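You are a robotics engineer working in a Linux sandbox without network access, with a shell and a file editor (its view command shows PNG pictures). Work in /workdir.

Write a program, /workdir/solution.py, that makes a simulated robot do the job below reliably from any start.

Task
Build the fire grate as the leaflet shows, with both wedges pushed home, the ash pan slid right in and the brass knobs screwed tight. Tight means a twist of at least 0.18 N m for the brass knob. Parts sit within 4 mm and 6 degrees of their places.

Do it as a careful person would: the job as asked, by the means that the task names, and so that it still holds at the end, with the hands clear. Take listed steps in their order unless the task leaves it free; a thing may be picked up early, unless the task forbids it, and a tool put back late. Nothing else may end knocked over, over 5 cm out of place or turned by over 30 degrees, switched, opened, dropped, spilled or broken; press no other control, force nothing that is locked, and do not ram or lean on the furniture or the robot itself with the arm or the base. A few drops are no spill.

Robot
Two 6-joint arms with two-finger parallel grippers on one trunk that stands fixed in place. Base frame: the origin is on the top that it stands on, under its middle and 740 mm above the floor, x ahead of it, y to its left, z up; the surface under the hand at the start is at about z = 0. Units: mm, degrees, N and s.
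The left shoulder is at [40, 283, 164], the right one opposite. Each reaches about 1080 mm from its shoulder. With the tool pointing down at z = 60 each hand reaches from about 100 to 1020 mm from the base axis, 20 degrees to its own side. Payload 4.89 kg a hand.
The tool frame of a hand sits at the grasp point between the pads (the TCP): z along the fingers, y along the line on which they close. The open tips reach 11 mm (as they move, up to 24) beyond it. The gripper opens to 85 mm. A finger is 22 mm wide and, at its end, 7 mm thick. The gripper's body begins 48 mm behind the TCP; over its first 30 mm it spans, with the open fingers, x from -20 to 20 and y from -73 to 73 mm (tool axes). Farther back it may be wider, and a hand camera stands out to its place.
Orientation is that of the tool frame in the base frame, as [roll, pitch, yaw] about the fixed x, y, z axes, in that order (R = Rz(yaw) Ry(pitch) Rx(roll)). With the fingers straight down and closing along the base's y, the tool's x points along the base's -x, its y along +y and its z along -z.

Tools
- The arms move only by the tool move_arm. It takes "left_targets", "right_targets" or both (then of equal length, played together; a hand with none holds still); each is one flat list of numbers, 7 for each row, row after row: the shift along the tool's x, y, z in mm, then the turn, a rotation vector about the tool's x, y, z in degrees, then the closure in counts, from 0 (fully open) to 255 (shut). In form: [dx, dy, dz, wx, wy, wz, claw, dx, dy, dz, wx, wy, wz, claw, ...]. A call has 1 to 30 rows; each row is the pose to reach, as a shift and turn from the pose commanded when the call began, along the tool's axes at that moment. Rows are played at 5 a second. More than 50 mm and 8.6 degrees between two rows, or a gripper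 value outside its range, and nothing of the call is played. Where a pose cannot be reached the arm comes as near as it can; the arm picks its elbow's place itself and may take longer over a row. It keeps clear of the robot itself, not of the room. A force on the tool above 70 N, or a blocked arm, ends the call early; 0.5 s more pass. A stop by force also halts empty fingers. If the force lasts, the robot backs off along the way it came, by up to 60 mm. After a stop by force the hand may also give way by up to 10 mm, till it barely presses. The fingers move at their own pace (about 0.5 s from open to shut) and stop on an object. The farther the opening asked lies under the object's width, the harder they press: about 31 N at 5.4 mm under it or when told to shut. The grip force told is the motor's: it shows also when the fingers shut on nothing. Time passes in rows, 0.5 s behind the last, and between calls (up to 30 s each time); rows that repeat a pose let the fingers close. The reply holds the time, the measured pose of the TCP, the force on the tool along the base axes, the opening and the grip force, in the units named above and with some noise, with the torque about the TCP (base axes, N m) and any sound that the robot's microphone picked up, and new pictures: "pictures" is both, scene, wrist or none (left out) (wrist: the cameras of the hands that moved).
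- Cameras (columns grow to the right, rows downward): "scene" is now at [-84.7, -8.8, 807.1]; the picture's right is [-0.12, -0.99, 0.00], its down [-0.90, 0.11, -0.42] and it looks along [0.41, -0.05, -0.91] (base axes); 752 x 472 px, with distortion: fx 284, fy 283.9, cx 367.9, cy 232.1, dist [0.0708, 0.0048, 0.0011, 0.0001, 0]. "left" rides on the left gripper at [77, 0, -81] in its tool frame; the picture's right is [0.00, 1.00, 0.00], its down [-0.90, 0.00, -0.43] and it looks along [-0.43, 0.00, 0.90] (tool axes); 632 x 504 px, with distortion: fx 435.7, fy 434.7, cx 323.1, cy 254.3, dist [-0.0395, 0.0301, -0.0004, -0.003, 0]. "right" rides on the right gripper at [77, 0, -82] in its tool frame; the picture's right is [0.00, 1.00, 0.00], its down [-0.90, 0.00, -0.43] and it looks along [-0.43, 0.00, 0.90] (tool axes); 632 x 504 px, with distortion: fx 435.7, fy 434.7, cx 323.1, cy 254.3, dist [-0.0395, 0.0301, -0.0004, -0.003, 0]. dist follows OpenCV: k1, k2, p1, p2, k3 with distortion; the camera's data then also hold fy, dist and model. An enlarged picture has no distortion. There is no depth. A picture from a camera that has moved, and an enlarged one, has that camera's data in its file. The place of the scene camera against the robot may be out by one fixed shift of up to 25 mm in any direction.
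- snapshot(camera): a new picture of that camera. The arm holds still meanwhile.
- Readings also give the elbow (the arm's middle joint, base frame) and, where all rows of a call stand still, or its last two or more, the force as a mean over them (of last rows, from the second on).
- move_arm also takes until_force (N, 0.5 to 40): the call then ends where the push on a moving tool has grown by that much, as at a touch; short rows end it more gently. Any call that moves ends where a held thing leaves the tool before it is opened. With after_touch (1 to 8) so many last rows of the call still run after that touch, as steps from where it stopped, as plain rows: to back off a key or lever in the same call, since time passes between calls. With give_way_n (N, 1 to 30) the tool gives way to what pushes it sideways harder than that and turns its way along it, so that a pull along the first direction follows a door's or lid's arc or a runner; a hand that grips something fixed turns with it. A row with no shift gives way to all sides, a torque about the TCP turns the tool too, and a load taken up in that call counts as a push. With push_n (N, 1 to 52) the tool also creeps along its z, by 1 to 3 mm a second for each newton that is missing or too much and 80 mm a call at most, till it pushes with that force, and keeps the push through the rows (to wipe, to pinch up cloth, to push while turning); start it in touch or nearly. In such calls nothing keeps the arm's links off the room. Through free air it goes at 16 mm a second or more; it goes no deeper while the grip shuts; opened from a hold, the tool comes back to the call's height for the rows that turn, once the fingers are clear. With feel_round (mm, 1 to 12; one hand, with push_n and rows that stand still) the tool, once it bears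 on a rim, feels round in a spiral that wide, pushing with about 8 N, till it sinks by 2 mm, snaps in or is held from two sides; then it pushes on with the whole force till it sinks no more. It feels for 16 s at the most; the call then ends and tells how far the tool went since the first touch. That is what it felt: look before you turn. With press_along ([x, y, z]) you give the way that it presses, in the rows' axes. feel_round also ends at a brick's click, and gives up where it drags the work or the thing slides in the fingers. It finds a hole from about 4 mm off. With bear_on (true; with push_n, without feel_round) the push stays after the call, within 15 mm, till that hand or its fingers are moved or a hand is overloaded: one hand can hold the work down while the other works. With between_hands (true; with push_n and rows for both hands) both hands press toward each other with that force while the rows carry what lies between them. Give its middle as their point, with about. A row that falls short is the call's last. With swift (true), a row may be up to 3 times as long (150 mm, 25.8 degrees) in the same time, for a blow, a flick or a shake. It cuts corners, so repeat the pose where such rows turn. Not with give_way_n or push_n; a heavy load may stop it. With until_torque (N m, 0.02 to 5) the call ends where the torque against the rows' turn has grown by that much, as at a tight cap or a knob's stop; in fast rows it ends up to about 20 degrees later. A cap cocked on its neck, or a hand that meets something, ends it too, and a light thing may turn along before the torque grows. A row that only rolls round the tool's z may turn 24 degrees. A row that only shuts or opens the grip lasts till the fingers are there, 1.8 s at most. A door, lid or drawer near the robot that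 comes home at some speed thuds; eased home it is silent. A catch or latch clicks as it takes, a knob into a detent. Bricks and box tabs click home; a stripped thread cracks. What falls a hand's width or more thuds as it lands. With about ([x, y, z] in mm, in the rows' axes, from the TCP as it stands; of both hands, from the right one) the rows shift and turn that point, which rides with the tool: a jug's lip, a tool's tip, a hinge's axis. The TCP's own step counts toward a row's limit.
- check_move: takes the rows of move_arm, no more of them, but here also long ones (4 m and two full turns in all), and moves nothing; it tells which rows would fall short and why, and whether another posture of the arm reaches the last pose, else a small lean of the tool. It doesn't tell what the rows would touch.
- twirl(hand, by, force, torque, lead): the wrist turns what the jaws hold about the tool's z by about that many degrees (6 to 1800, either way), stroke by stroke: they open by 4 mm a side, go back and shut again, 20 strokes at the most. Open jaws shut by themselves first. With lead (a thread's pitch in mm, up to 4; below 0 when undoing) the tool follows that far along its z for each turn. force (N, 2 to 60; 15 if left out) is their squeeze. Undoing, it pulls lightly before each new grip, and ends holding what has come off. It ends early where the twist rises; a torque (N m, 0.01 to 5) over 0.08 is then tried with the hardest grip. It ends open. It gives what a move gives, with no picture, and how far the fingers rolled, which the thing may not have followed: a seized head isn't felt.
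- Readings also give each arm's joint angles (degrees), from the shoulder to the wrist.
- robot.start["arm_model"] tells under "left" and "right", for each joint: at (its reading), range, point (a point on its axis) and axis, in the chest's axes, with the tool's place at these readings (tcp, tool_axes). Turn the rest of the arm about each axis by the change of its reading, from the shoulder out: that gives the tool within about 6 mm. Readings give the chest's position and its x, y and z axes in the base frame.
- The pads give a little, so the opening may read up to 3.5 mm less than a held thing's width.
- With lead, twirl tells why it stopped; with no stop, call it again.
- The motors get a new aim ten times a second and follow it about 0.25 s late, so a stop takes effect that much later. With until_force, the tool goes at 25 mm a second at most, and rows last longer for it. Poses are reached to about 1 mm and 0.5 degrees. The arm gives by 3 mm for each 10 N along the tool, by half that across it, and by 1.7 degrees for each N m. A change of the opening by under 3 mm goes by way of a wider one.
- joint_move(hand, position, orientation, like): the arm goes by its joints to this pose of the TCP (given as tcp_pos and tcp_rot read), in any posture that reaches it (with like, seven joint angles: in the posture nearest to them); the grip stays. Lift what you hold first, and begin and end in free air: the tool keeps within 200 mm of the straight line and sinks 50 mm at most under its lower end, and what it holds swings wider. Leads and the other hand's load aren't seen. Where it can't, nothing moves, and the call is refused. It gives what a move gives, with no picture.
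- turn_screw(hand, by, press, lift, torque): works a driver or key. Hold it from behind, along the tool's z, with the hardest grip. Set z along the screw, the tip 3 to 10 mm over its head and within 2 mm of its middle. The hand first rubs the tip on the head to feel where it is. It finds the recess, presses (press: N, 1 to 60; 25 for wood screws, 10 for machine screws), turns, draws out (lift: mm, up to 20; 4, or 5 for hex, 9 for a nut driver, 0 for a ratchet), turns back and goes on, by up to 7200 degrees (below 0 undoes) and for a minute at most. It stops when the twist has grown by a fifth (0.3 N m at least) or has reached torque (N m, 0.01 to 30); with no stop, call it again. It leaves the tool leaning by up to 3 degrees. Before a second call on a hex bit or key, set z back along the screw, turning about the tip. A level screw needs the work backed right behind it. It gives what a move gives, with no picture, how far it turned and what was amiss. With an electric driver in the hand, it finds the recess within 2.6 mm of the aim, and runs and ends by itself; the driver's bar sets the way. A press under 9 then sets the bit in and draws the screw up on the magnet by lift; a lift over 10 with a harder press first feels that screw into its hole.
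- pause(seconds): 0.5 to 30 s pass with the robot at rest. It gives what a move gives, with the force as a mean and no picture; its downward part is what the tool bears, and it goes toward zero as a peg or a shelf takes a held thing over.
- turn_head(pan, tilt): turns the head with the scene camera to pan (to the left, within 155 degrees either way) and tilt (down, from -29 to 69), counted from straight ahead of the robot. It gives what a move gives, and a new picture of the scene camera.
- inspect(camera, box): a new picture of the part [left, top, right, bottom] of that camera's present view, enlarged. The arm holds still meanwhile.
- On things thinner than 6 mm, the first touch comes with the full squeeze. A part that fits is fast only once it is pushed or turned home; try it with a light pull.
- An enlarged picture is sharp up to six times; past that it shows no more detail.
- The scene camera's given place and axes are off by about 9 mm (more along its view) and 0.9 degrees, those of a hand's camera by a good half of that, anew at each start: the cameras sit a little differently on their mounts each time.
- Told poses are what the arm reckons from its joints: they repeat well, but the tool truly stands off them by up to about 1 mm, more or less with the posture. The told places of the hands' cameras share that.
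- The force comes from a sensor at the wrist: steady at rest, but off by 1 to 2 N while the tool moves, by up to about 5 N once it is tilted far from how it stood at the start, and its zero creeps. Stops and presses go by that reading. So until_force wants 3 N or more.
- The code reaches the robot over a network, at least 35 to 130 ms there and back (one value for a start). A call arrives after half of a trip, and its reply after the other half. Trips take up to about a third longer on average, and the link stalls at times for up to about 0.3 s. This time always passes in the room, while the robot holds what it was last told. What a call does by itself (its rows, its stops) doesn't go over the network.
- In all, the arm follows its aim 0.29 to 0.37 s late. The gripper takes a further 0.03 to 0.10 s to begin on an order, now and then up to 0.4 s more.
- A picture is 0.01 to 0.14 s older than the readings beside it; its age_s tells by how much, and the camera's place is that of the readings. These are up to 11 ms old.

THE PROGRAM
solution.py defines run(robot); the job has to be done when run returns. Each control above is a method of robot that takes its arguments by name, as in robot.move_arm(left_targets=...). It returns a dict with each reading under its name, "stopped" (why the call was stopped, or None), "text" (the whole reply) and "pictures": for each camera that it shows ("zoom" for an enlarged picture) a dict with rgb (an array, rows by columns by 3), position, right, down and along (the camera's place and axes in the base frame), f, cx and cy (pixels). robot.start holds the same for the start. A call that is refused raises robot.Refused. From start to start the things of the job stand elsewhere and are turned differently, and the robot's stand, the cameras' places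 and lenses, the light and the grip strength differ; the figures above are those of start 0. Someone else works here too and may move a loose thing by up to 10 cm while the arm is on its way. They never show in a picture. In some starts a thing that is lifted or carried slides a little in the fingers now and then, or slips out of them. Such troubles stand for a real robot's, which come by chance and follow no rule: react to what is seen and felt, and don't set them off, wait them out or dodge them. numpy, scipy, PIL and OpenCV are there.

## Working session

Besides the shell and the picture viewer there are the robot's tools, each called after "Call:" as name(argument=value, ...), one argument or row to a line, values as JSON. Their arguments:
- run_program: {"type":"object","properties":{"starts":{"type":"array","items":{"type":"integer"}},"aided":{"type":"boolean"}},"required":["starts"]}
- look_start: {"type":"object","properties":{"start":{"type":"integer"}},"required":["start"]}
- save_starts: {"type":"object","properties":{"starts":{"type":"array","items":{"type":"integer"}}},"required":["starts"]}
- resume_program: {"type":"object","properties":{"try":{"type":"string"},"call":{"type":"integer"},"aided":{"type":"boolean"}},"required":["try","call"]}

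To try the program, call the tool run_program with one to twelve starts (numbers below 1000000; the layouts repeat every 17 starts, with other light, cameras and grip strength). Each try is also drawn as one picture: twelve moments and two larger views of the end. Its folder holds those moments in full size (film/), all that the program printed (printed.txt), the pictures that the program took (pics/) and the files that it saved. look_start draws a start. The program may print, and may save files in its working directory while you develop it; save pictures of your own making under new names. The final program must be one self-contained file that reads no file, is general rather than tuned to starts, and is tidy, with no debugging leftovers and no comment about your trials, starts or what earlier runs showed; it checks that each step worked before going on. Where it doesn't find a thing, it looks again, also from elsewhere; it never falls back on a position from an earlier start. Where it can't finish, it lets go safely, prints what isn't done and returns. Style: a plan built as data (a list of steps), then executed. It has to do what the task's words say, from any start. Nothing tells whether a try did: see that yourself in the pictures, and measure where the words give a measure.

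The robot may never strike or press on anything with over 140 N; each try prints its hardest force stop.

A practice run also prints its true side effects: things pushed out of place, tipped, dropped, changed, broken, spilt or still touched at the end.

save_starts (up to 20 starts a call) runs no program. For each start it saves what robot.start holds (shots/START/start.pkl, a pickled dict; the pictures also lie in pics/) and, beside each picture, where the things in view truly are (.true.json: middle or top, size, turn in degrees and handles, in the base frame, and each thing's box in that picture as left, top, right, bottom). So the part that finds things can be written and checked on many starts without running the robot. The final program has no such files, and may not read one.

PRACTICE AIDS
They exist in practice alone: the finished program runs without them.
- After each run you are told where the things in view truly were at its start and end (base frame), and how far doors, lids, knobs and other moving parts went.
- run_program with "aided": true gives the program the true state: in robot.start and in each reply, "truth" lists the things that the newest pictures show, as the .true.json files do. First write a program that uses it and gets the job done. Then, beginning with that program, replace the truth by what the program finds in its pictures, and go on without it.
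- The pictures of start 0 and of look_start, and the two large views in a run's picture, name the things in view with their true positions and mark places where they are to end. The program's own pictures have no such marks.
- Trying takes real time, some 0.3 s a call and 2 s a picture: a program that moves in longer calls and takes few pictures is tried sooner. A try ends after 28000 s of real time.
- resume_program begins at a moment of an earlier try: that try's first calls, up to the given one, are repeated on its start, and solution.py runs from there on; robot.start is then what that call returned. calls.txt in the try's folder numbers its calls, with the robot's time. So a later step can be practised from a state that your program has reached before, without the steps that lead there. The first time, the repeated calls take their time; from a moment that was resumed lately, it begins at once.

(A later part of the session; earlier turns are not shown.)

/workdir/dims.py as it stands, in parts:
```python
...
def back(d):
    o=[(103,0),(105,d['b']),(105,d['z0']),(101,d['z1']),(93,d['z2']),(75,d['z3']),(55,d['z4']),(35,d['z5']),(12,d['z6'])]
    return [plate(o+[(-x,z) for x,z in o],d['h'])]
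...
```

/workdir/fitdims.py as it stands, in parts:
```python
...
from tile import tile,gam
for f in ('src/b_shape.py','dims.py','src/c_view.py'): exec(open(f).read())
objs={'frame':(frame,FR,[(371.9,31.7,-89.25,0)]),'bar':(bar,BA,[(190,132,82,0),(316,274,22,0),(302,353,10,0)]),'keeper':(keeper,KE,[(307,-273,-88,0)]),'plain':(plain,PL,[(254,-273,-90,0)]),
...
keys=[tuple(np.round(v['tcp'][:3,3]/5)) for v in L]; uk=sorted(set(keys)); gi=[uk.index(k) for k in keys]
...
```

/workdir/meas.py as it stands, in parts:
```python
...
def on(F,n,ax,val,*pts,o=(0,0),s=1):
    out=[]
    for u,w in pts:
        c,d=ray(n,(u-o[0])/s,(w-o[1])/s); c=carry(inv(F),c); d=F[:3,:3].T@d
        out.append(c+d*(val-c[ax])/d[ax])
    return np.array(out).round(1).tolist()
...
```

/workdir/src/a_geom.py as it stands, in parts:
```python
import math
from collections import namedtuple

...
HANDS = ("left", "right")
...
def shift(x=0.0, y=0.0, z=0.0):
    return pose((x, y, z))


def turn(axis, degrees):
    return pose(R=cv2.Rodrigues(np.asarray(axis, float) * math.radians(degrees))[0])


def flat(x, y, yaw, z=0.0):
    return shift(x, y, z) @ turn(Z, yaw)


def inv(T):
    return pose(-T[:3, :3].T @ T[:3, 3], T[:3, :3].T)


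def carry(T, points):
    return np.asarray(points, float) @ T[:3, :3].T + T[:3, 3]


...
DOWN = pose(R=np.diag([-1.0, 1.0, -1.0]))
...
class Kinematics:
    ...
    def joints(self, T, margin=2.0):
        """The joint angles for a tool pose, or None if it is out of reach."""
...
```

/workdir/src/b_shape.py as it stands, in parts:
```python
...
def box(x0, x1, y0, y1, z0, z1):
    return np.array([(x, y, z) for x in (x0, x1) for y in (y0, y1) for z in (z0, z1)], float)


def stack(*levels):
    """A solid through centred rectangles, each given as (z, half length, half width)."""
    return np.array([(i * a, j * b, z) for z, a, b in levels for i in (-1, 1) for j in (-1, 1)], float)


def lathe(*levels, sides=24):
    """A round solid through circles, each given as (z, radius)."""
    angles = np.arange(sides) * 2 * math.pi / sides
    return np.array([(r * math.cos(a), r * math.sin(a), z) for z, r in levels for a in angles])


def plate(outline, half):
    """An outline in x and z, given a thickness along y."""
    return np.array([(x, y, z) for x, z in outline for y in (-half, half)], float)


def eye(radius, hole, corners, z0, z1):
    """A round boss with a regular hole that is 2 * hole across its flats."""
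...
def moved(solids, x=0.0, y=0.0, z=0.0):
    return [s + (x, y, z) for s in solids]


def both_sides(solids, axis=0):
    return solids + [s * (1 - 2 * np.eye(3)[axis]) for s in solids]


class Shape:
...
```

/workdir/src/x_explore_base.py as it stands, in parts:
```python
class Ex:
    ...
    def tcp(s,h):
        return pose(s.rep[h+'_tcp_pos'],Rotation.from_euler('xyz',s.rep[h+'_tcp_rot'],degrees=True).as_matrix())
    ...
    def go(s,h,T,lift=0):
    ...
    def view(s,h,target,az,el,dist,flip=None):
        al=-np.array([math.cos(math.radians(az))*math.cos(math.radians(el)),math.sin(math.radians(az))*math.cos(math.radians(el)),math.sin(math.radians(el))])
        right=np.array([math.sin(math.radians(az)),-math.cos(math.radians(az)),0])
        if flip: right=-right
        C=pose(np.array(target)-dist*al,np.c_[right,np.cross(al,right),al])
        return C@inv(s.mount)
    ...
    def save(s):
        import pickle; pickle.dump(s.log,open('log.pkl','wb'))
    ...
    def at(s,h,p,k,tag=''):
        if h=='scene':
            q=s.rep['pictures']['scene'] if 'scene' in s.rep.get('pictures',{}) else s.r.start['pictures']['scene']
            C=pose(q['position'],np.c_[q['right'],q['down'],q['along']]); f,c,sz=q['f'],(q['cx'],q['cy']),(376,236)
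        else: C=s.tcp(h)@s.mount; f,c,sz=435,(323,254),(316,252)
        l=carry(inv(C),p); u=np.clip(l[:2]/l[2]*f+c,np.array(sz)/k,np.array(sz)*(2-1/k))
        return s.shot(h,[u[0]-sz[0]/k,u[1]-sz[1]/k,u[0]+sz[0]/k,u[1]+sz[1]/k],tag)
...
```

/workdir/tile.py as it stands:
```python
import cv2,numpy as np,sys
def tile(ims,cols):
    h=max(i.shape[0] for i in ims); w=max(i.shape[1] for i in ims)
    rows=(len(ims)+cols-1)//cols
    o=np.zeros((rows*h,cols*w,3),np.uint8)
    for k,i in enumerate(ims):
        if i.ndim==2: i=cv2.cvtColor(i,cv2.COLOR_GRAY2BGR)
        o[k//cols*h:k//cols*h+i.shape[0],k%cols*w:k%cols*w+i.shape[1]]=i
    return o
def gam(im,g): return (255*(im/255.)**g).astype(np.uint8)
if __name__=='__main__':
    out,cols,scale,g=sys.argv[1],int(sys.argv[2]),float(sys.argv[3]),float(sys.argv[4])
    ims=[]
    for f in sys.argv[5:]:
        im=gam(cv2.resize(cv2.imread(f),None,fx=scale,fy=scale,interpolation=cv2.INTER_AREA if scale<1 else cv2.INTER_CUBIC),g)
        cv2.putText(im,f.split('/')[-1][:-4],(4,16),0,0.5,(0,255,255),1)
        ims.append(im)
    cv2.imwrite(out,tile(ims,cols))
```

View /workdir/v/a.png

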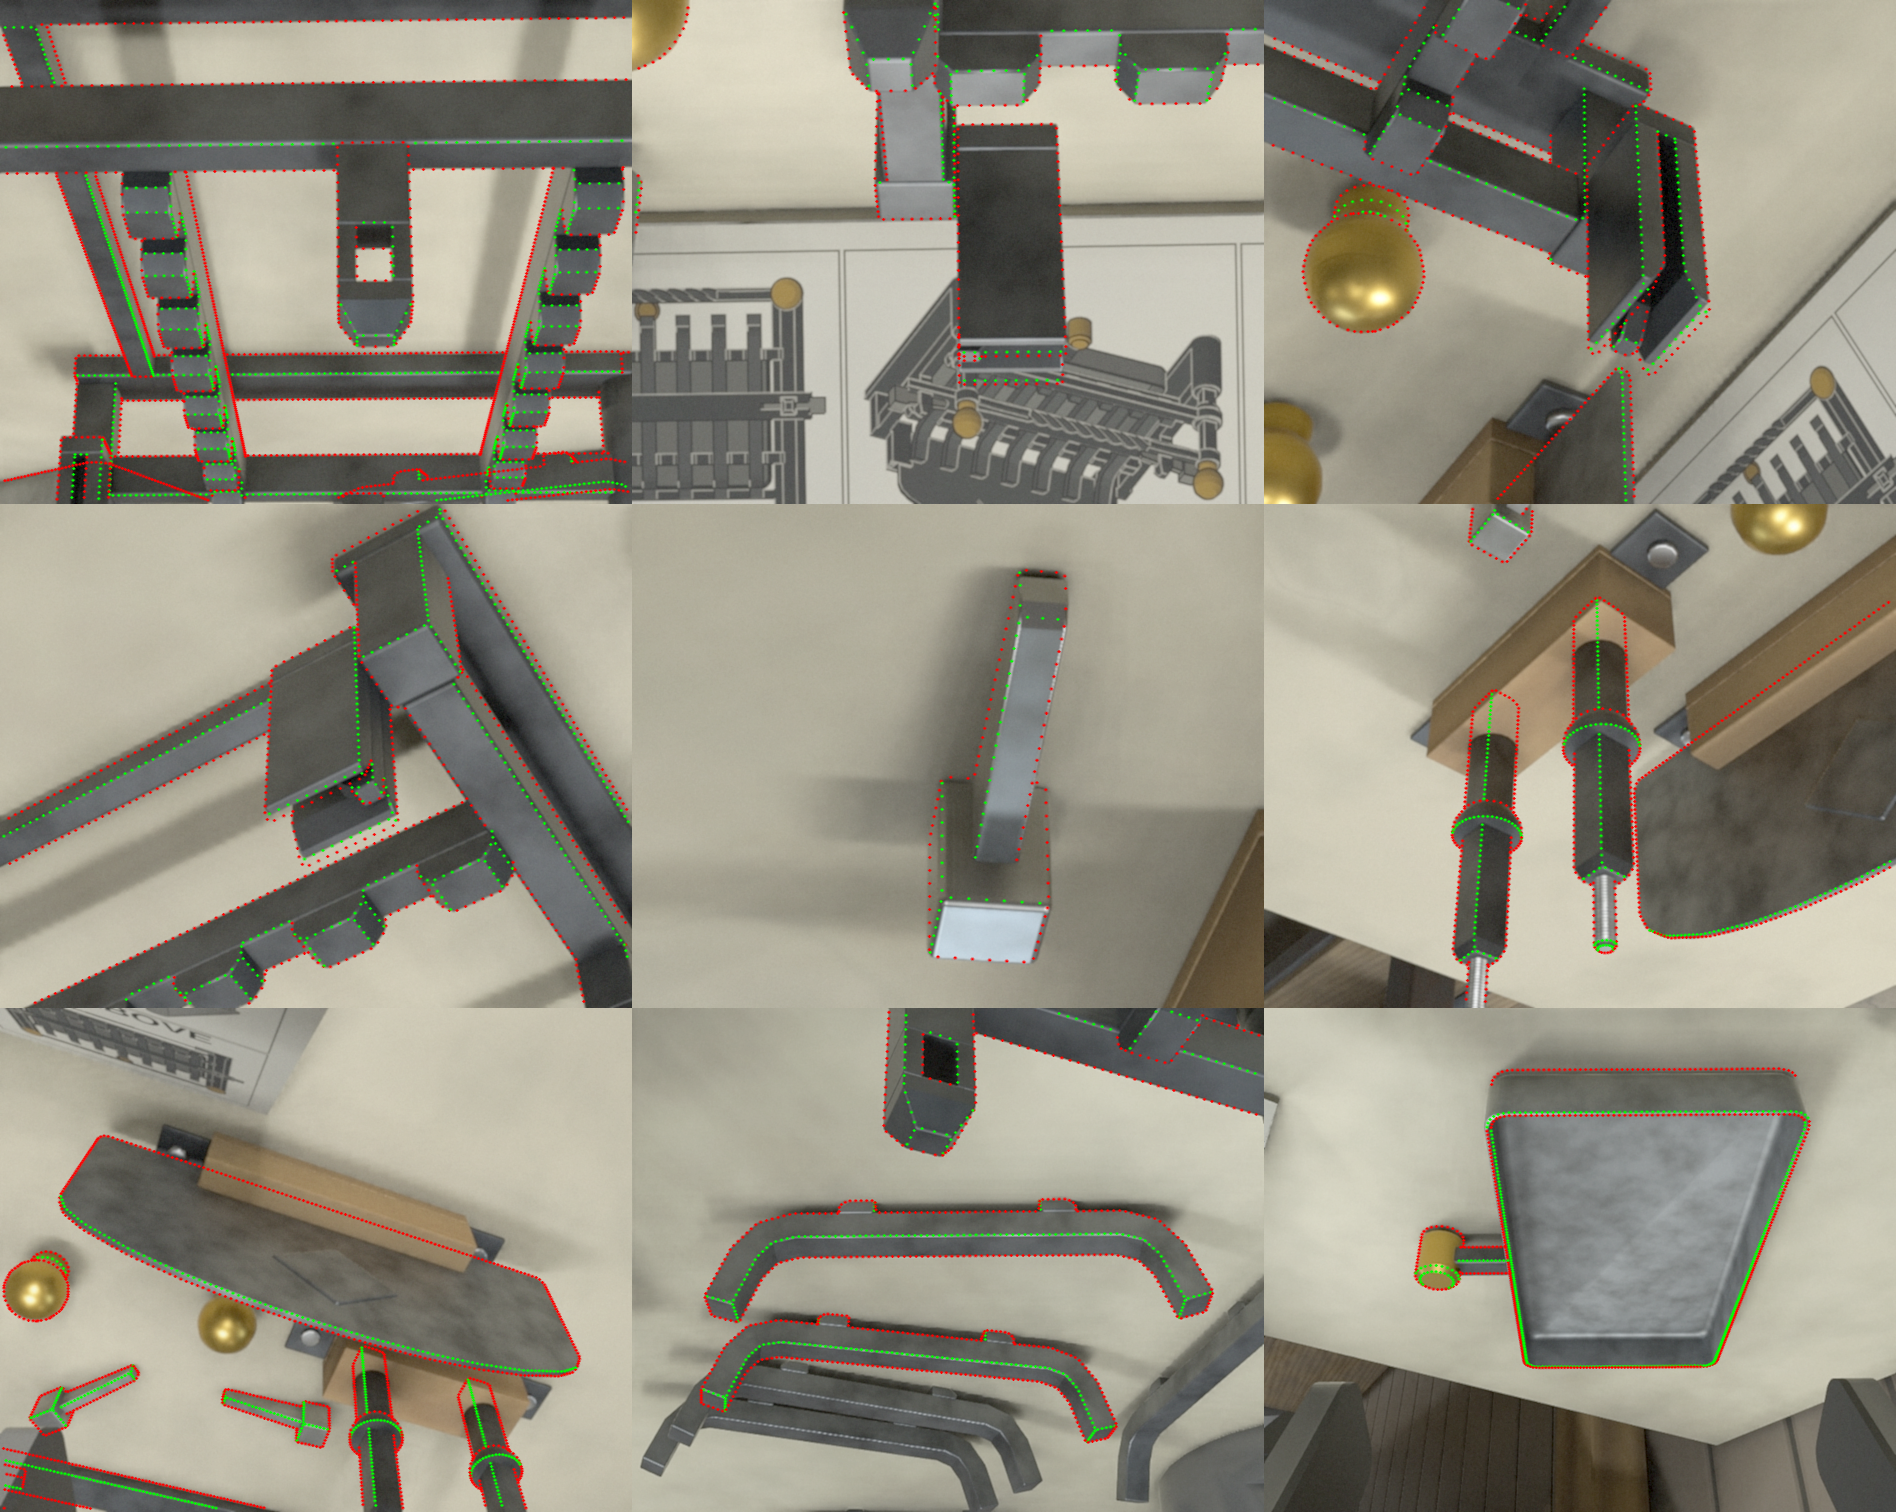

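```bash
cd /workdir && sed -i 's/^from collections import namedtuple/from collections import namedtuple\nfrom functools import cached_property, lru_cache\nfrom itertools import product/' src/a_geom.py && mv src/c_view.py src/d_view.py && sed -i "s#src/c_view.py#src/old_view.py#" fitdims.py && cp src/d_view.py src/old_view.py && cat > src/c_parts.py <<'EOF'


# ---------------------------------------------------------------------------
# The kit. The frame's x runs across the grate and its y from front to back.
# ---------------------------------------------------------------------------

SIDE, FRONT, SLOT, NOTCH = 122.0, -97.0, 93.0, 31.0


def frame_solids():
    lug = [stack((48, 5.8, 6.8), (65.2, 5.8, 6.8)), stack((77.2, 5.8, 6.8), (81, 5.8, 6.8), (87, 2.9, 3.5)),
           *both_sides([box(-5.8, 5.8, 3.4, 6.8, 65.2, 77.2)], 1)]
    cheek = np.array([(x, y, z) for x in (94.3, 113.8) for y, z in ((2, 40), (6.8, 40), (6.8, 82), (5, 82), (2, 75.5))])
    slot = [*both_sides([cheek], 1), box(94.3, 113.8, -6.8, 6.8, 34.4, 40),
            plate([(105.5, 40), (113.8, 40), (113.8, 81), (110, 81), (105.5, 72)], 2)]
    side = [box(109, 135.5, -90, 99.8, 0, 7.5), box(116.6, 127.5, -87, 86.3, 34.2, 48),
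            box(114.3, 129.8, 86.3, 99.8, 7.5, 48), *moved(lug, SIDE), *moved(slot, y=SLOT),
            *moved(eye(13.3, 6.3, 4, 0, 55.8), SIDE, FRONT)]
    tooth = stack((47.8, 8.9, 4.8), (52, 8.9, 4.8), (56, 6.1, 4.8))
    bearer = [box(-116.6, 116.6, -4.8, 4.8, 34.6, 47.8)] + [tooth + X * (i - 3.5) * NOTCH for i in range(8)]
    return both_sides(side) + both_sides(moved(bearer, y=45), 1) + [box(-109, 109, 72.2, 79.8, 0.5, 8)]


def bar_solids():
    cuts = [[(54.6, 5), (52.8, 14.6)], [(65.7, 8.9), (60, 16.7)], [(73.1, 18.7), (64.7, 22.8)],
            [(79.3, 37.3), (70.4, 39.9)]]
    half = [plate(a + b, 5.9) for a, b in zip(cuts, cuts[1:])]
    half.append(plate([(27.5, 0), (36.7, 0), (39.2, 2), (39.2, 5), (27.5, 5)], 5.9))
    return both_sides(half) + [stack((5, 54.6, 5.9), (14.6, 52.8, 5.9))]


def keeper_solids():
    end = [box(128.8, 141.6, -11.3, 11.3, 0, 8), *both_sides([box(115, 128.8, 7.8, 11.3, 0, 8)], 1)]
    return both_sides(end) + [box(-115, 115, -11.3, 11.3, 0, 8)]


def fireback_solids():
    half = [(103, 0), (105, 4), (105, 60.6), (101, 68.6), (93, 74.8), (75, 82.2), (55, 87.1), (35, 90), (12, 91.6)]
    return [plate(half + [(-x, z) for x, z in half], 1.4)]


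def pan_solids():
    outer, inner = ([(98 * i + r * math.cos(a), 52 * j + r * math.sin(a))
                     for k, (i, j) in enumerate(((1, 1), (-1, 1), (-1, -1), (1, -1)))
                     for a in np.radians(90 * k + np.arange(0, 91, 30))] for r in (8, 6.5))
    walls = [np.array([(*p, z) for p in (outer[i - 1], outer[i], inner[i - 1], inner[i]) for z in (0, 23.7)])
             for i in range(len(outer))]
    return walls + [np.array([(*p, z) for p in inner for z in (0, 2)]), box(-5.5, 5.5, -96, -60, 10, 18.5),
                    lathe((1, 10.8), (24.6, 10.8), (26.6, 8.3)) - 96 * Y]


def holder_solids(half_length, height):
    return [box(-half_length, half_length, -16, 16, 0, height), box(-half_length - 22, half_length + 22, -12, 12, 0, 3)]


SHAPES = {kind: Shape(solids, spacing) for kind, solids, spacing in (
    ("frame", frame_solids(), 3.0),
    ("bar", bar_solids(), 3.0),
    ("keeper", keeper_solids(), 3.0),
    ("wedge", [box(-6.8, 6.8, -6.7, 6.7, 0, 17.8), plate([(6.8, 0), (6.8, 12.4), (48.5, 6.6), (48.5, 0)], 2.6)], 1.5),
    ("fireback", fireback_solids(), 3.0),
    ("pan", pan_solids(), 4.0),
    ("post", [stack((0, 4, 4), (4, 5.8, 5.8), (104.2, 5.8, 5.8), (107.8, 4.3, 4.3)),
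              lathe((54, 9), (58, 11.3), (61.8, 11.4)), lathe((107, 2.9), (128, 2.9), (129, 2.1), sides=16)], 2.0),
    ("plain rail", both_sides(moved(eye(13, 6.8, 4, 0, 12), SIDE)) + [box(-111, 111, -5.7, 5.7, 0.5, 11)], 3.0),
    ("twisted rail", both_sides(moved(eye(10.9, 3.7, 12, 0, 12), SIDE)) + [box(-113, 113, -4.6, 4.6, 1.4, 10.6)], 3.0),
    ("knob", [lathe((0, 8.9), (5.2, 8.9), (7.2, 6.9)),
              lathe(*[(20.4 - 14 * math.cos(a), 14 * math.sin(a)) for a in np.radians(np.arange(25, 180, 15))],
                    sides=16)], 3.0),
    ("fireback holder", holder_solids(60, 31), 3.0),
    ("post holder", holder_solids(48, 30), 3.0),
)}


def finger_reach(opening):
    """How far the finger tips stand out beyond the TCP."""
    return math.sqrt(57.15 ** 2 - (opening / 2 - 5) ** 2) - 32.5


@lru_cache(maxsize=None)
def gripper_shape(opening):
    h, tip = opening / 2, finger_reach(opening)
    knuckle = max(h + 34, 67)
    sections = [(7.5, h, h + 13.5, tip - 33), (14.5, h, h + 32, tip - 43), (18, h / 2, h + 37, tip - 52),
                (21, 0, knuckle, -64), (21, 0, knuckle, -78), (21, 0, 38, -100)]
    link = np.array([(i * x, y, z) for x, y0, y1, z in sections for i in (-1, 1) for y in (y0, y1)])
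    finger = [box(-11, 11, h, h + 6.5, tip - 37.5, tip), box(-7.5, 7.5, h, h + 13.5, tip - 37.5, tip - 6), link]
    body = [stack((-48, 21, 40), (-78, 30, 40), (-104, 38, 30)), lathe((-104, 39), (-142, 39), sides=8),
            box(-56, -30, -22, 22, -126, -84), box(64, 102, -17, 17, -122, -80), box(30, 80, -17, 17, -142, -110)]
    return Shape(both_sides(finger, 1) + body, 12.0)


class Body:
    """Something with a pose, which may ride on another body."""

    def __init__(self, kind, local, on=None):
        self.kind, self.local, self.on = kind, local, on
        self.shape = SHAPES.get(kind)

    @property
    def T(self):
        return self.local if self.on is None else self.on.T @ self.local

    def put(self, T, on=None):
        self.local, self.on = T if on is None else inv(on.T) @ T, on

    @property
    def middle(self):
        return carry(self.T, self.shape.middle)
EOF
cat > src/x4.py <<'EOF'

def run(robot):
    e=Ex(robot)
    F=[t for t in robot.start['truth'] if t['name']=='grate frame'][0]['centre']
    print(robot.start['pictures']['scene'].keys())
    e.shot('scene',None,'wide'); e.at('scene',np.array(F),4,'frame')
    def over(h,p,yaw,z,back=70):
        return flat(p[0],p[1],yaw,z)@DOWN@shift(back)
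    def shot(h,tag):
        e.shot(h,None,tag); e.log[-1]['both']={k:e.tcp(k) for k in HANDS}
    park={'left':flat(520,280,0,330)@DOWN,'right':flat(520,-280,0,330)@DOWN}
    for h in HANDS: e.go(h,park[h])
    for p in ((520,250),(520,-250),(150,200),(150,-200)):
        e.at('scene',np.array([*p,0]),2.3,'tile'); e.log[-1]['both']={k:e.tcp(k) for k in HANDS}
    for h,s in (('left',1),('right',-1)):
        for yaw in (90,0,-90,-180):
            e.go(h,over(h,F,s*yaw,260,50)); shot(h,'cal')
        e.go(h,over(h,(130,s*130),-s*160,300,150)); shot(h,'sur')
        e.go(h,over(h,(200,s*330),s*130,300,170)); shot(h,'sur')
        e.go(h,over(h,(480,s*380),s*90,300,120)); shot(h,'sur')
        e.go(h,over(h,(560,s*290),0,300,100)); shot(h,'sur')
        if h=='left':
            for x in (420,560):
                e.go(h,shift(x,220,260)@turn(X,35)@turn(Z,90)@DOWN); shot(h,'wall')
        else:
            e.go(h,e.view(h,(650,-50,100),-100,25,450)); shot(h,'leaf')
            e.go(h,e.view(h,(650,-50,100),180,60,450)); shot(h,'leaf')
            e.go(h,e.view(h,(0,0,80),-10,35,380)); shot(h,'mast')
            e.go(h,e.view(h,(0,0,80),-35,35,380)); shot(h,'mast')
        e.go(h,park[h])
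    e.save()
EOF
cat src/a_geom.py src/x_explore_base.py src/x4.py > solution.py
cat > t.py <<'EOF'
exec(open('solution.py').read())
class R: start={}
e=Ex(R)
def over(h,p,yaw,z,back=70): return flat(p[0],p[1],yaw,z)@DOWN@shift(back)
for h,s in (('left',1),('right',-1)):
    Ts=[over(h,(370,s*60),s*y,260,50) for y in (90,0,-90,-180)]+[over(h,(130,s*130),-s*160,300,150),over(h,(200,s*330),s*130,300,170),over(h,(480,s*380),s*90,300,120),over(h,(560,s*290),0,300,100)]
    Ts+=[shift(x,220,260)@turn(X,35)@turn(Z,90)@DOWN for x in (420,560)] if h=='left' else [e.view(h,(650,-50,100),-100,25,450),e.view(h,(650,-50,100),180,60,450),e.view(h,(0,0,80),-10,35,380),e.view(h,(0,0,80),-35,35,380)]
    for T in Ts:
        q=e.k[h].joints(T); print(h,T[:3,3].round(),None if q is None else q.round())
EOF
python3 t.py
```

```text
left [370.  10. 260.] [ 38.   2. 101. 103.  90. 128.]
left [320.  60. 260.] [ 37.  -8. 110. 102.  90.  37.]
left [370. 110. 260.] [ 27.  -9. 111. 102.  90. -63.]
left [420.  60. 260.] [  30.    1.  102.  103.   90. -150.]
left [271. 181. 300.] [  24.  -29.  118.   89.   90. -136.]
left [309. 200. 300.] [ 18. -26. 117.  90.  90. 148.]
left [480. 260. 300.] [  4.  -8. 104.  96.  90.  94.]
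left [460. 290. 300.] [ -1. -12. 108.  95.  90.  -1.]
left [420. 220. 260.] [ 28.   0. 105.  87. 121. 122.]
left [560. 220. 260.] [ 21.  15.  88.  89. 122. 115.]
right [370. -10. 260.] [ 38.   2. 101. 103.  90. 128.]
right [320. -60. 260.] [ 37.  -8. 110. 102.  90.  37.]
right [ 370. -110.  260.] [ 27.  -9. 111. 102.  90. -63.]
right [420. -60. 260.] [  30.    1.  102.  103.   90. -150.]
right [ 271. -181.  300.] [  24.  -29.  118.   89.   90. -136.]
right [ 309. -200.  300.] [ 18. -26. 117.  90.  90. 148.]
right [ 480. -260.  300.] [  4.  -8. 104.  96.  90.  94.]
right [ 460. -290.  300.] [ -1. -12. 108.  95.  90.  -1.]
right [ 598. -342.  277.] [ -23.    3.  103.   95.   52. -107.]
right [508. -50. 415.] [27.  9. 72. 85. 92. 27.]
right [201. -35. 266.] [  37.   -7.  108.   80.   69. -137.]
right [ 167. -117.  266.] [  23.  -29.  124.   78.   65. -125.]
```

Call:
run_program(
  starts=[0,4,7,6],
  aided=true,
)

```text
start 0: the program ran to its end; ended at 115 s after 60 calls; force stops 0; side effects: none; picture: runs/006_start0/film.png
truly, at the start (base frame, mm): grate frame middle [371.0, 14.0, 44.0], turned 89.0 degrees; grate bar middle [270.0, 440.0, 20.0], turned -8.0 degrees; grate bar middle [49.0, 177.0, 20.0], turned -97.0 degrees; grate bar middle [418.0, 313.0, 20.0], turned 84.0 degrees; grate bar middle [233.0, 321.0, 20.0], turned 7.0 degrees; grate bar middle [252.0, 275.0, 20.0], turned 5.0 degrees; grate bar middle [294.0, 207.0, 20.0], turned 2.0 degrees; grate bar middle [285.0, 172.0, 20.0], turned 0.0 degrees; flat keeper middle [318.0, -391.0, 4.0], turned 99.0 degrees; bright wedge middle [486.0, -166.0, 9.0], turned -20.0 degrees; front post middle [445.0, -356.0, 69.0], turned -90.0 degrees; bright wedge middle [389.0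, -322.0, 9.0], turned -78.0 degrees; front post middle [445.0, -414.0, 69.0], turned -90.0 degrees; plain rail middle [173.0, -18.0, 6.0], turned -91.0 degrees; twisted rail middle [132.0, -250.0, 6.0], turned 14.0 degrees; arched fireback middle [515.0, -310.0, 54.0], turned -90.0 degrees
truly, at the end (base frame, mm): grate frame middle [371.0, 14.0, 44.0], turned 89.0 degrees; grate bar middle [270.0, 440.0, 20.0], turned -8.0 degrees; grate bar middle [49.0, 177.0, 20.0], turned -97.0 degrees; grate bar middle [418.0, 313.0, 20.0], turned 84.0 degrees; grate bar middle [233.0, 321.0, 20.0], turned 7.0 degrees; grate bar middle [252.0, 275.0, 20.0], turned 5.0 degrees; grate bar middle [294.0, 207.0, 20.0], turned 2.0 degrees; grate bar middle [285.0, 172.0, 20.0], turned 0.0 degrees; flat keeper middle [318.0, -391.0, 4.0], turned 99.0 degrees; bright wedge middle [486.0, -166.0, 9.0], turned -20.0 degrees; front post middle [445.0, -356.0, 69.0], turned -90.0 degrees; bright wedge middle [389.0, -322.0, 9.0], turned -78.0 degrees; front post middle [445.0, -414.0, 69.0], turned -90.0 degrees; plain rail middle [173.0, -18.0, 6.0], turned -91.0 degrees; twisted rail middle [132.0, -250.0, 6.0], turned 14.0 degrees; arched fireback middle [515.0, -310.0, 54.0], turned -90.0 degrees
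dict_keys(['position', 'right', 'down', 'along', 'f', 'cx', 'cy', 'fy', 'dist', 'model', 'age_s', 'rgb'])
off (np.float64(1.9954504121841556), np.float64(0.4523186116185838)) time: 98.3
left_tcp_pos: [520.1, 280.0, 330.1]
left_tcp_rot: [180.0, 0.0, -179.9]
left_contact_force: [0.1, -0.2, -0.4]
left_mean force: [0.26, -0.13, -0.14]
left_wrist_torque: [0.02, 0.02, 0.01]
left_opening: 85.2
left_finger_force: 0.1
left_joint angles: [0.7, -4.0, 0.0, 96.4, 92.3, 90.0, 0.8]
lef

start 4: the program ran to its end; ended at 117 s after 60 calls; force stops 0; side effects: none; picture: runs/006_start4/film.png
truly, at the start (base frame, mm): grate frame middle [323.0, -69.0, 44.0], turned 9.0 degrees; grate bar middle [240.0, 467.0, 20.0], turned -171.0 degrees; grate bar middle [95.0, 303.0, 20.0], turned -178.0 degrees; grate bar middle [232.0, 124.0, 20.0], turned 176.0 degrees; grate bar middle [222.0, 255.0, 20.0], turned 2.0 degrees; grate bar middle [287.0, 211.0, 20.0], turned 7.0 degrees; grate bar middle [266.0, 172.0, 20.0], turned -1.0 degrees; grate bar middle [462.0, 138.0, 20.0], turned 17.0 degrees; flat keeper middle [317.0, -488.0, 4.0], turned 98.0 degrees; bright wedge middle [346.0, -294.0, 9.0], turned -113.0 degrees; front post middle [445.0, -406.0, 69.0], turned -90.0 degrees; bright wedge middle [397.0, -382.0, 9.0], turned -97.0 degrees; front post middle [445.0, -464.0, 69.0], turned -90.0 degrees; plain rail middle [260.0, -370.0, 6.0], turned -90.0 degrees; twisted rail middle [185.0, -382.0, 6.0], turned -85.0 degrees; arched fireback middle [515.0, -360.0, 54.0], turned -90.0 degrees
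truly, at the end (base frame, mm): grate frame middle [323.0, -69.0, 44.0], turned 9.0 degrees; grate bar middle [240.0, 467.0, 20.0], turned -171.0 degrees; grate bar middle [95.0, 303.0, 20.0], turned -178.0 degrees; grate bar middle [232.0, 124.0, 20.0], turned 176.0 degrees; grate bar middle [222.0, 255.0, 20.0], turned 2.0 degrees; grate bar middle [287.0, 211.0, 20.0], turned 7.0 degrees; grate bar middle [266.0, 172.0, 20.0], turned -1.0 degrees; grate bar middle [462.0, 138.0, 20.0], turned 17.0 degrees; flat keeper middle [317.0, -488.0, 4.0], turned 98.0 degrees; bright wedge middle [346.0, -294.0, 9.0], turned -113.0 degrees; front post middle [445.0, -406.0, 69.0], turned -90.0 degrees; bright wedge middle [397.0, -382.0, 9.0], turned -97.0 degrees; front post middle [445.0, -464.0, 69.0], turned -90.0 degrees; plain rail middle [260.0, -370.0, 6.0], turned -90.0 degrees; twisted rail middle [185.0, -382.0, 6.0], turned -85.0 degrees; arched fireback middle [515.0, -360.0, 54.0], turned -90.0 degrees
dict_keys(['position', 'right', 'down', 'along', 'f', 'cx', 'cy', 'fy', 'dist', 'model', 'age_s', 'rgb'])
off (np.float64(1.985583216341933), np.float64(0.3387620033753454)) time: 100.6
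left_tcp_pos: [519.8, 279.9, 329.8]
left_tcp_rot: [-179.9, 0.0, 179.7]
left_contact_force: [0.1, -0.1, -0.7]
left_mean force: [-0.38, -0.55, -0.65]
left_wrist_torque: [0.02, 0.01, 0.03]
left_opening: 85.2
left_finger_force: 0.0
left_joint angles: [0.7, -4.1, 0.0, 96.4, 92.3, 89.9, 0.4]
l

start 7: the program ran to its end; ended at 115 s after 60 calls; force stops 0; side effects: none; picture: runs/006_start7/film.png
truly, at the start (base frame, mm): grate frame middle [407.0, -47.0, 44.0], turned -96.0 degrees; grate bar middle [233.0, 395.0, 20.0], turned -179.0 degrees; grate bar middle [136.0, 44.0, 20.0], turned -123.0 degrees; grate bar middle [249.0, 331.0, 20.0], turned -20.0 degrees; grate bar middle [113.0, 215.0, 20.0], turned -146.0 degrees; grate bar middle [399.0, 470.0, 20.0], turned 17.0 degrees; grate bar middle [314.0, 150.0, 20.0], turned 0.0 degrees; grate bar middle [285.0, 122.0, 20.0], turned 0.0 degrees; flat keeper middle [310.0, -371.0, 4.0], turned -90.0 degrees; bright wedge middle [384.0, -237.0, 9.0], turned -32.0 degrees; front post middle [445.0, -406.0, 69.0], turned -90.0 degrees; bright wedge middle [438.0, -306.0, 9.0], turned -120.0 degrees; front post middle [445.0, -464.0, 69.0], turned -90.0 degrees; plain rail middle [247.0, -417.0, 6.0], turned -86.0 degrees; twisted rail middle [147.0, -228.0, 6.0], turned 74.0 degrees; arched fireback middle [515.0, -360.0, 54.0], turned -90.0 degrees
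truly, at the end (base frame, mm): grate frame middle [407.0, -47.0, 44.0], turned -96.0 degrees; grate bar middle [233.0, 395.0, 20.0], turned -179.0 degrees; grate bar middle [136.0, 44.0, 20.0], turned -123.0 degrees; grate bar middle [249.0, 331.0, 20.0], turned -20.0 degrees; grate bar middle [113.0, 215.0, 20.0], turned -146.0 degrees; grate bar middle [399.0, 470.0, 20.0], turned 17.0 degrees; grate bar middle [314.0, 150.0, 20.0], turned 0.0 degrees; grate bar middle [285.0, 122.0, 20.0], turned 0.0 degrees; flat keeper middle [310.0, -371.0, 4.0], turned -90.0 degrees; bright wedge middle [384.0, -237.0, 9.0], turned -32.0 degrees; front post middle [445.0, -406.0, 69.0], turned -90.0 degrees; bright wedge middle [438.0, -306.0, 9.0], turned -120.0 degrees; front post middle [445.0, -464.0, 69.0], turned -90.0 degrees; plain rail middle [247.0, -417.0, 6.0], turned -86.0 degrees; twisted rail middle [147.0, -228.0, 6.0], turned 74.0 degrees; arched fireback middle [515.0, -360.0, 54.0], turned -90.0 degrees
dict_keys(['position', 'right', 'down', 'along', 'f', 'cx', 'cy', 'fy', 'dist', 'model', 'age_s', 'rgb'])
off (np.float64(1.6326690332677138), np.float64(0.3469525014797357)) time: 98.2
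left_tcp_pos: [519.2, 279.8, 329.9]
left_tcp_rot: [179.6, 0.4, -179.8]
left_contact_force: [0.2, -1.1, -0.6]
left_mean force: [0.27, -1.29, -0.64]
left_wrist_torque: [0.16, 0.03, 0.0]
left_opening: 85.1
left_finger_force: 0.1
left_joint angles: [1.0, -4.3, 0.0, 96.6, 92.7, 90.4, 1.2]
left

start 6: the program ran to its end; ended at 113 s after 60 calls; force stops 0; side effects: none; picture: runs/006_start6/film.png
truly, at the start (base frame, mm): grate frame middle [300.0, 67.0, 44.0], turned -3.0 degrees; grate bar middle [286.0, 535.0, 20.0], turned 0.0 degrees; grate bar middle [227.0, 483.0, 20.0], turned 7.0 degrees; grate bar middle [244.0, 347.0, 20.0], turned -31.0 degrees; grate bar middle [350.0, 341.0, 20.0], turned -82.0 degrees; grate bar middle [87.0, 258.0, 20.0], turned 50.0 degrees; grate bar middle [291.0, 222.0, 20.0], turned -180.0 degrees; flat keeper middle [254.0, -205.0, 4.0], turned -83.0 degrees; bright wedge middle [346.0, -158.0, 9.0], turned 29.0 degrees; front post middle [395.0, -256.0, 69.0], turned -90.0 degrees; bright wedge middle [326.0, -324.0, 9.0], turned -38.0 degrees; front post middle [395.0, -314.0, 69.0], turned -90.0 degrees; plain rail middle [44.0, -279.0, 6.0], turned -172.0 degrees; twisted rail middle [91.0, 4.0, 6.0], turned 91.0 degrees; arched fireback middle [465.0, -210.0, 54.0], turned -90.0 degrees; ash pan middle [554.0, 443.0, 14.0], turned 114.0 degrees
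truly, at the end (base frame, mm): grate frame middle [300.0, 67.0, 44.0], turned -3.0 degrees; grate bar middle [286.0, 535.0, 20.0], turned 0.0 degrees; grate bar middle [227.0, 483.0, 20.0], turned 7.0 degrees; grate bar middle [244.0, 347.0, 20.0], turned -31.0 degrees; grate bar middle [159.0, 626.0, 20.0], turned -46.0 degrees; grate bar middle [350.0, 341.0, 20.0], turned -82.0 degrees; grate bar middle [87.0, 258.0, 20.0], turned 50.0 degrees; grate bar middle [291.0, 222.0, 20.0], turned -180.0 degrees; flat keeper middle [254.0, -205.0, 4.0], turned -83.0 degrees; bright wedge middle [346.0, -158.0, 9.0], turned 29.0 degrees; front post middle [395.0, -256.0, 69.0], turned -90.0 degrees; bright wedge middle [326.0, -324.0, 9.0], turned -38.0 degrees; front post middle [395.0, -314.0, 69.0], turned -90.0 degrees; plain rail middle [44.0, -279.0, 6.0], turned -172.0 degrees; twisted rail middle [91.0, 4.0, 6.0], turned 91.0 degrees; arched fireback middle [465.0, -210.0, 54.0], turned -90.0 degrees
dict_keys(['position', 'right', 'down', 'along', 'f', 'cx', 'cy', 'fy', 'dist', 'model', 'age_s', 'rgb'])
off (np.float64(2.276679758110725), np.float64(0.3085255934941301)) time: 96.4
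left_tcp_pos: [519.2, 279.9, 330.2]
left_tcp_rot: [-180.0, -0.2, 180.0]
left_contact_force: [0.1, -0.2, 0.0]
left_mean force: [0.04, -0.26, -0.18]
left_wrist_torque: [0.03, 0.02, -0.01]
left_opening: 85.1
left_finger_force: 0.0
left_joint angles: [0.7, -4.0, 0.0, 96.3, 92.0, 90.0, 0.7]
le
```

```bash
ls /workdir/runs
```

```text
002_start12
003_start12
004_start12
005_start12
006_start0
006_start4
006_start6
006_start7
```

```bash
cd /workdir && ls runs/006_start7/pics/*.png | wc -l && python3 tile.py v/a.png 6 0.48 0.8 $(ls runs/006_start7/pics/*.png | tail -28)
```

```text
31
```

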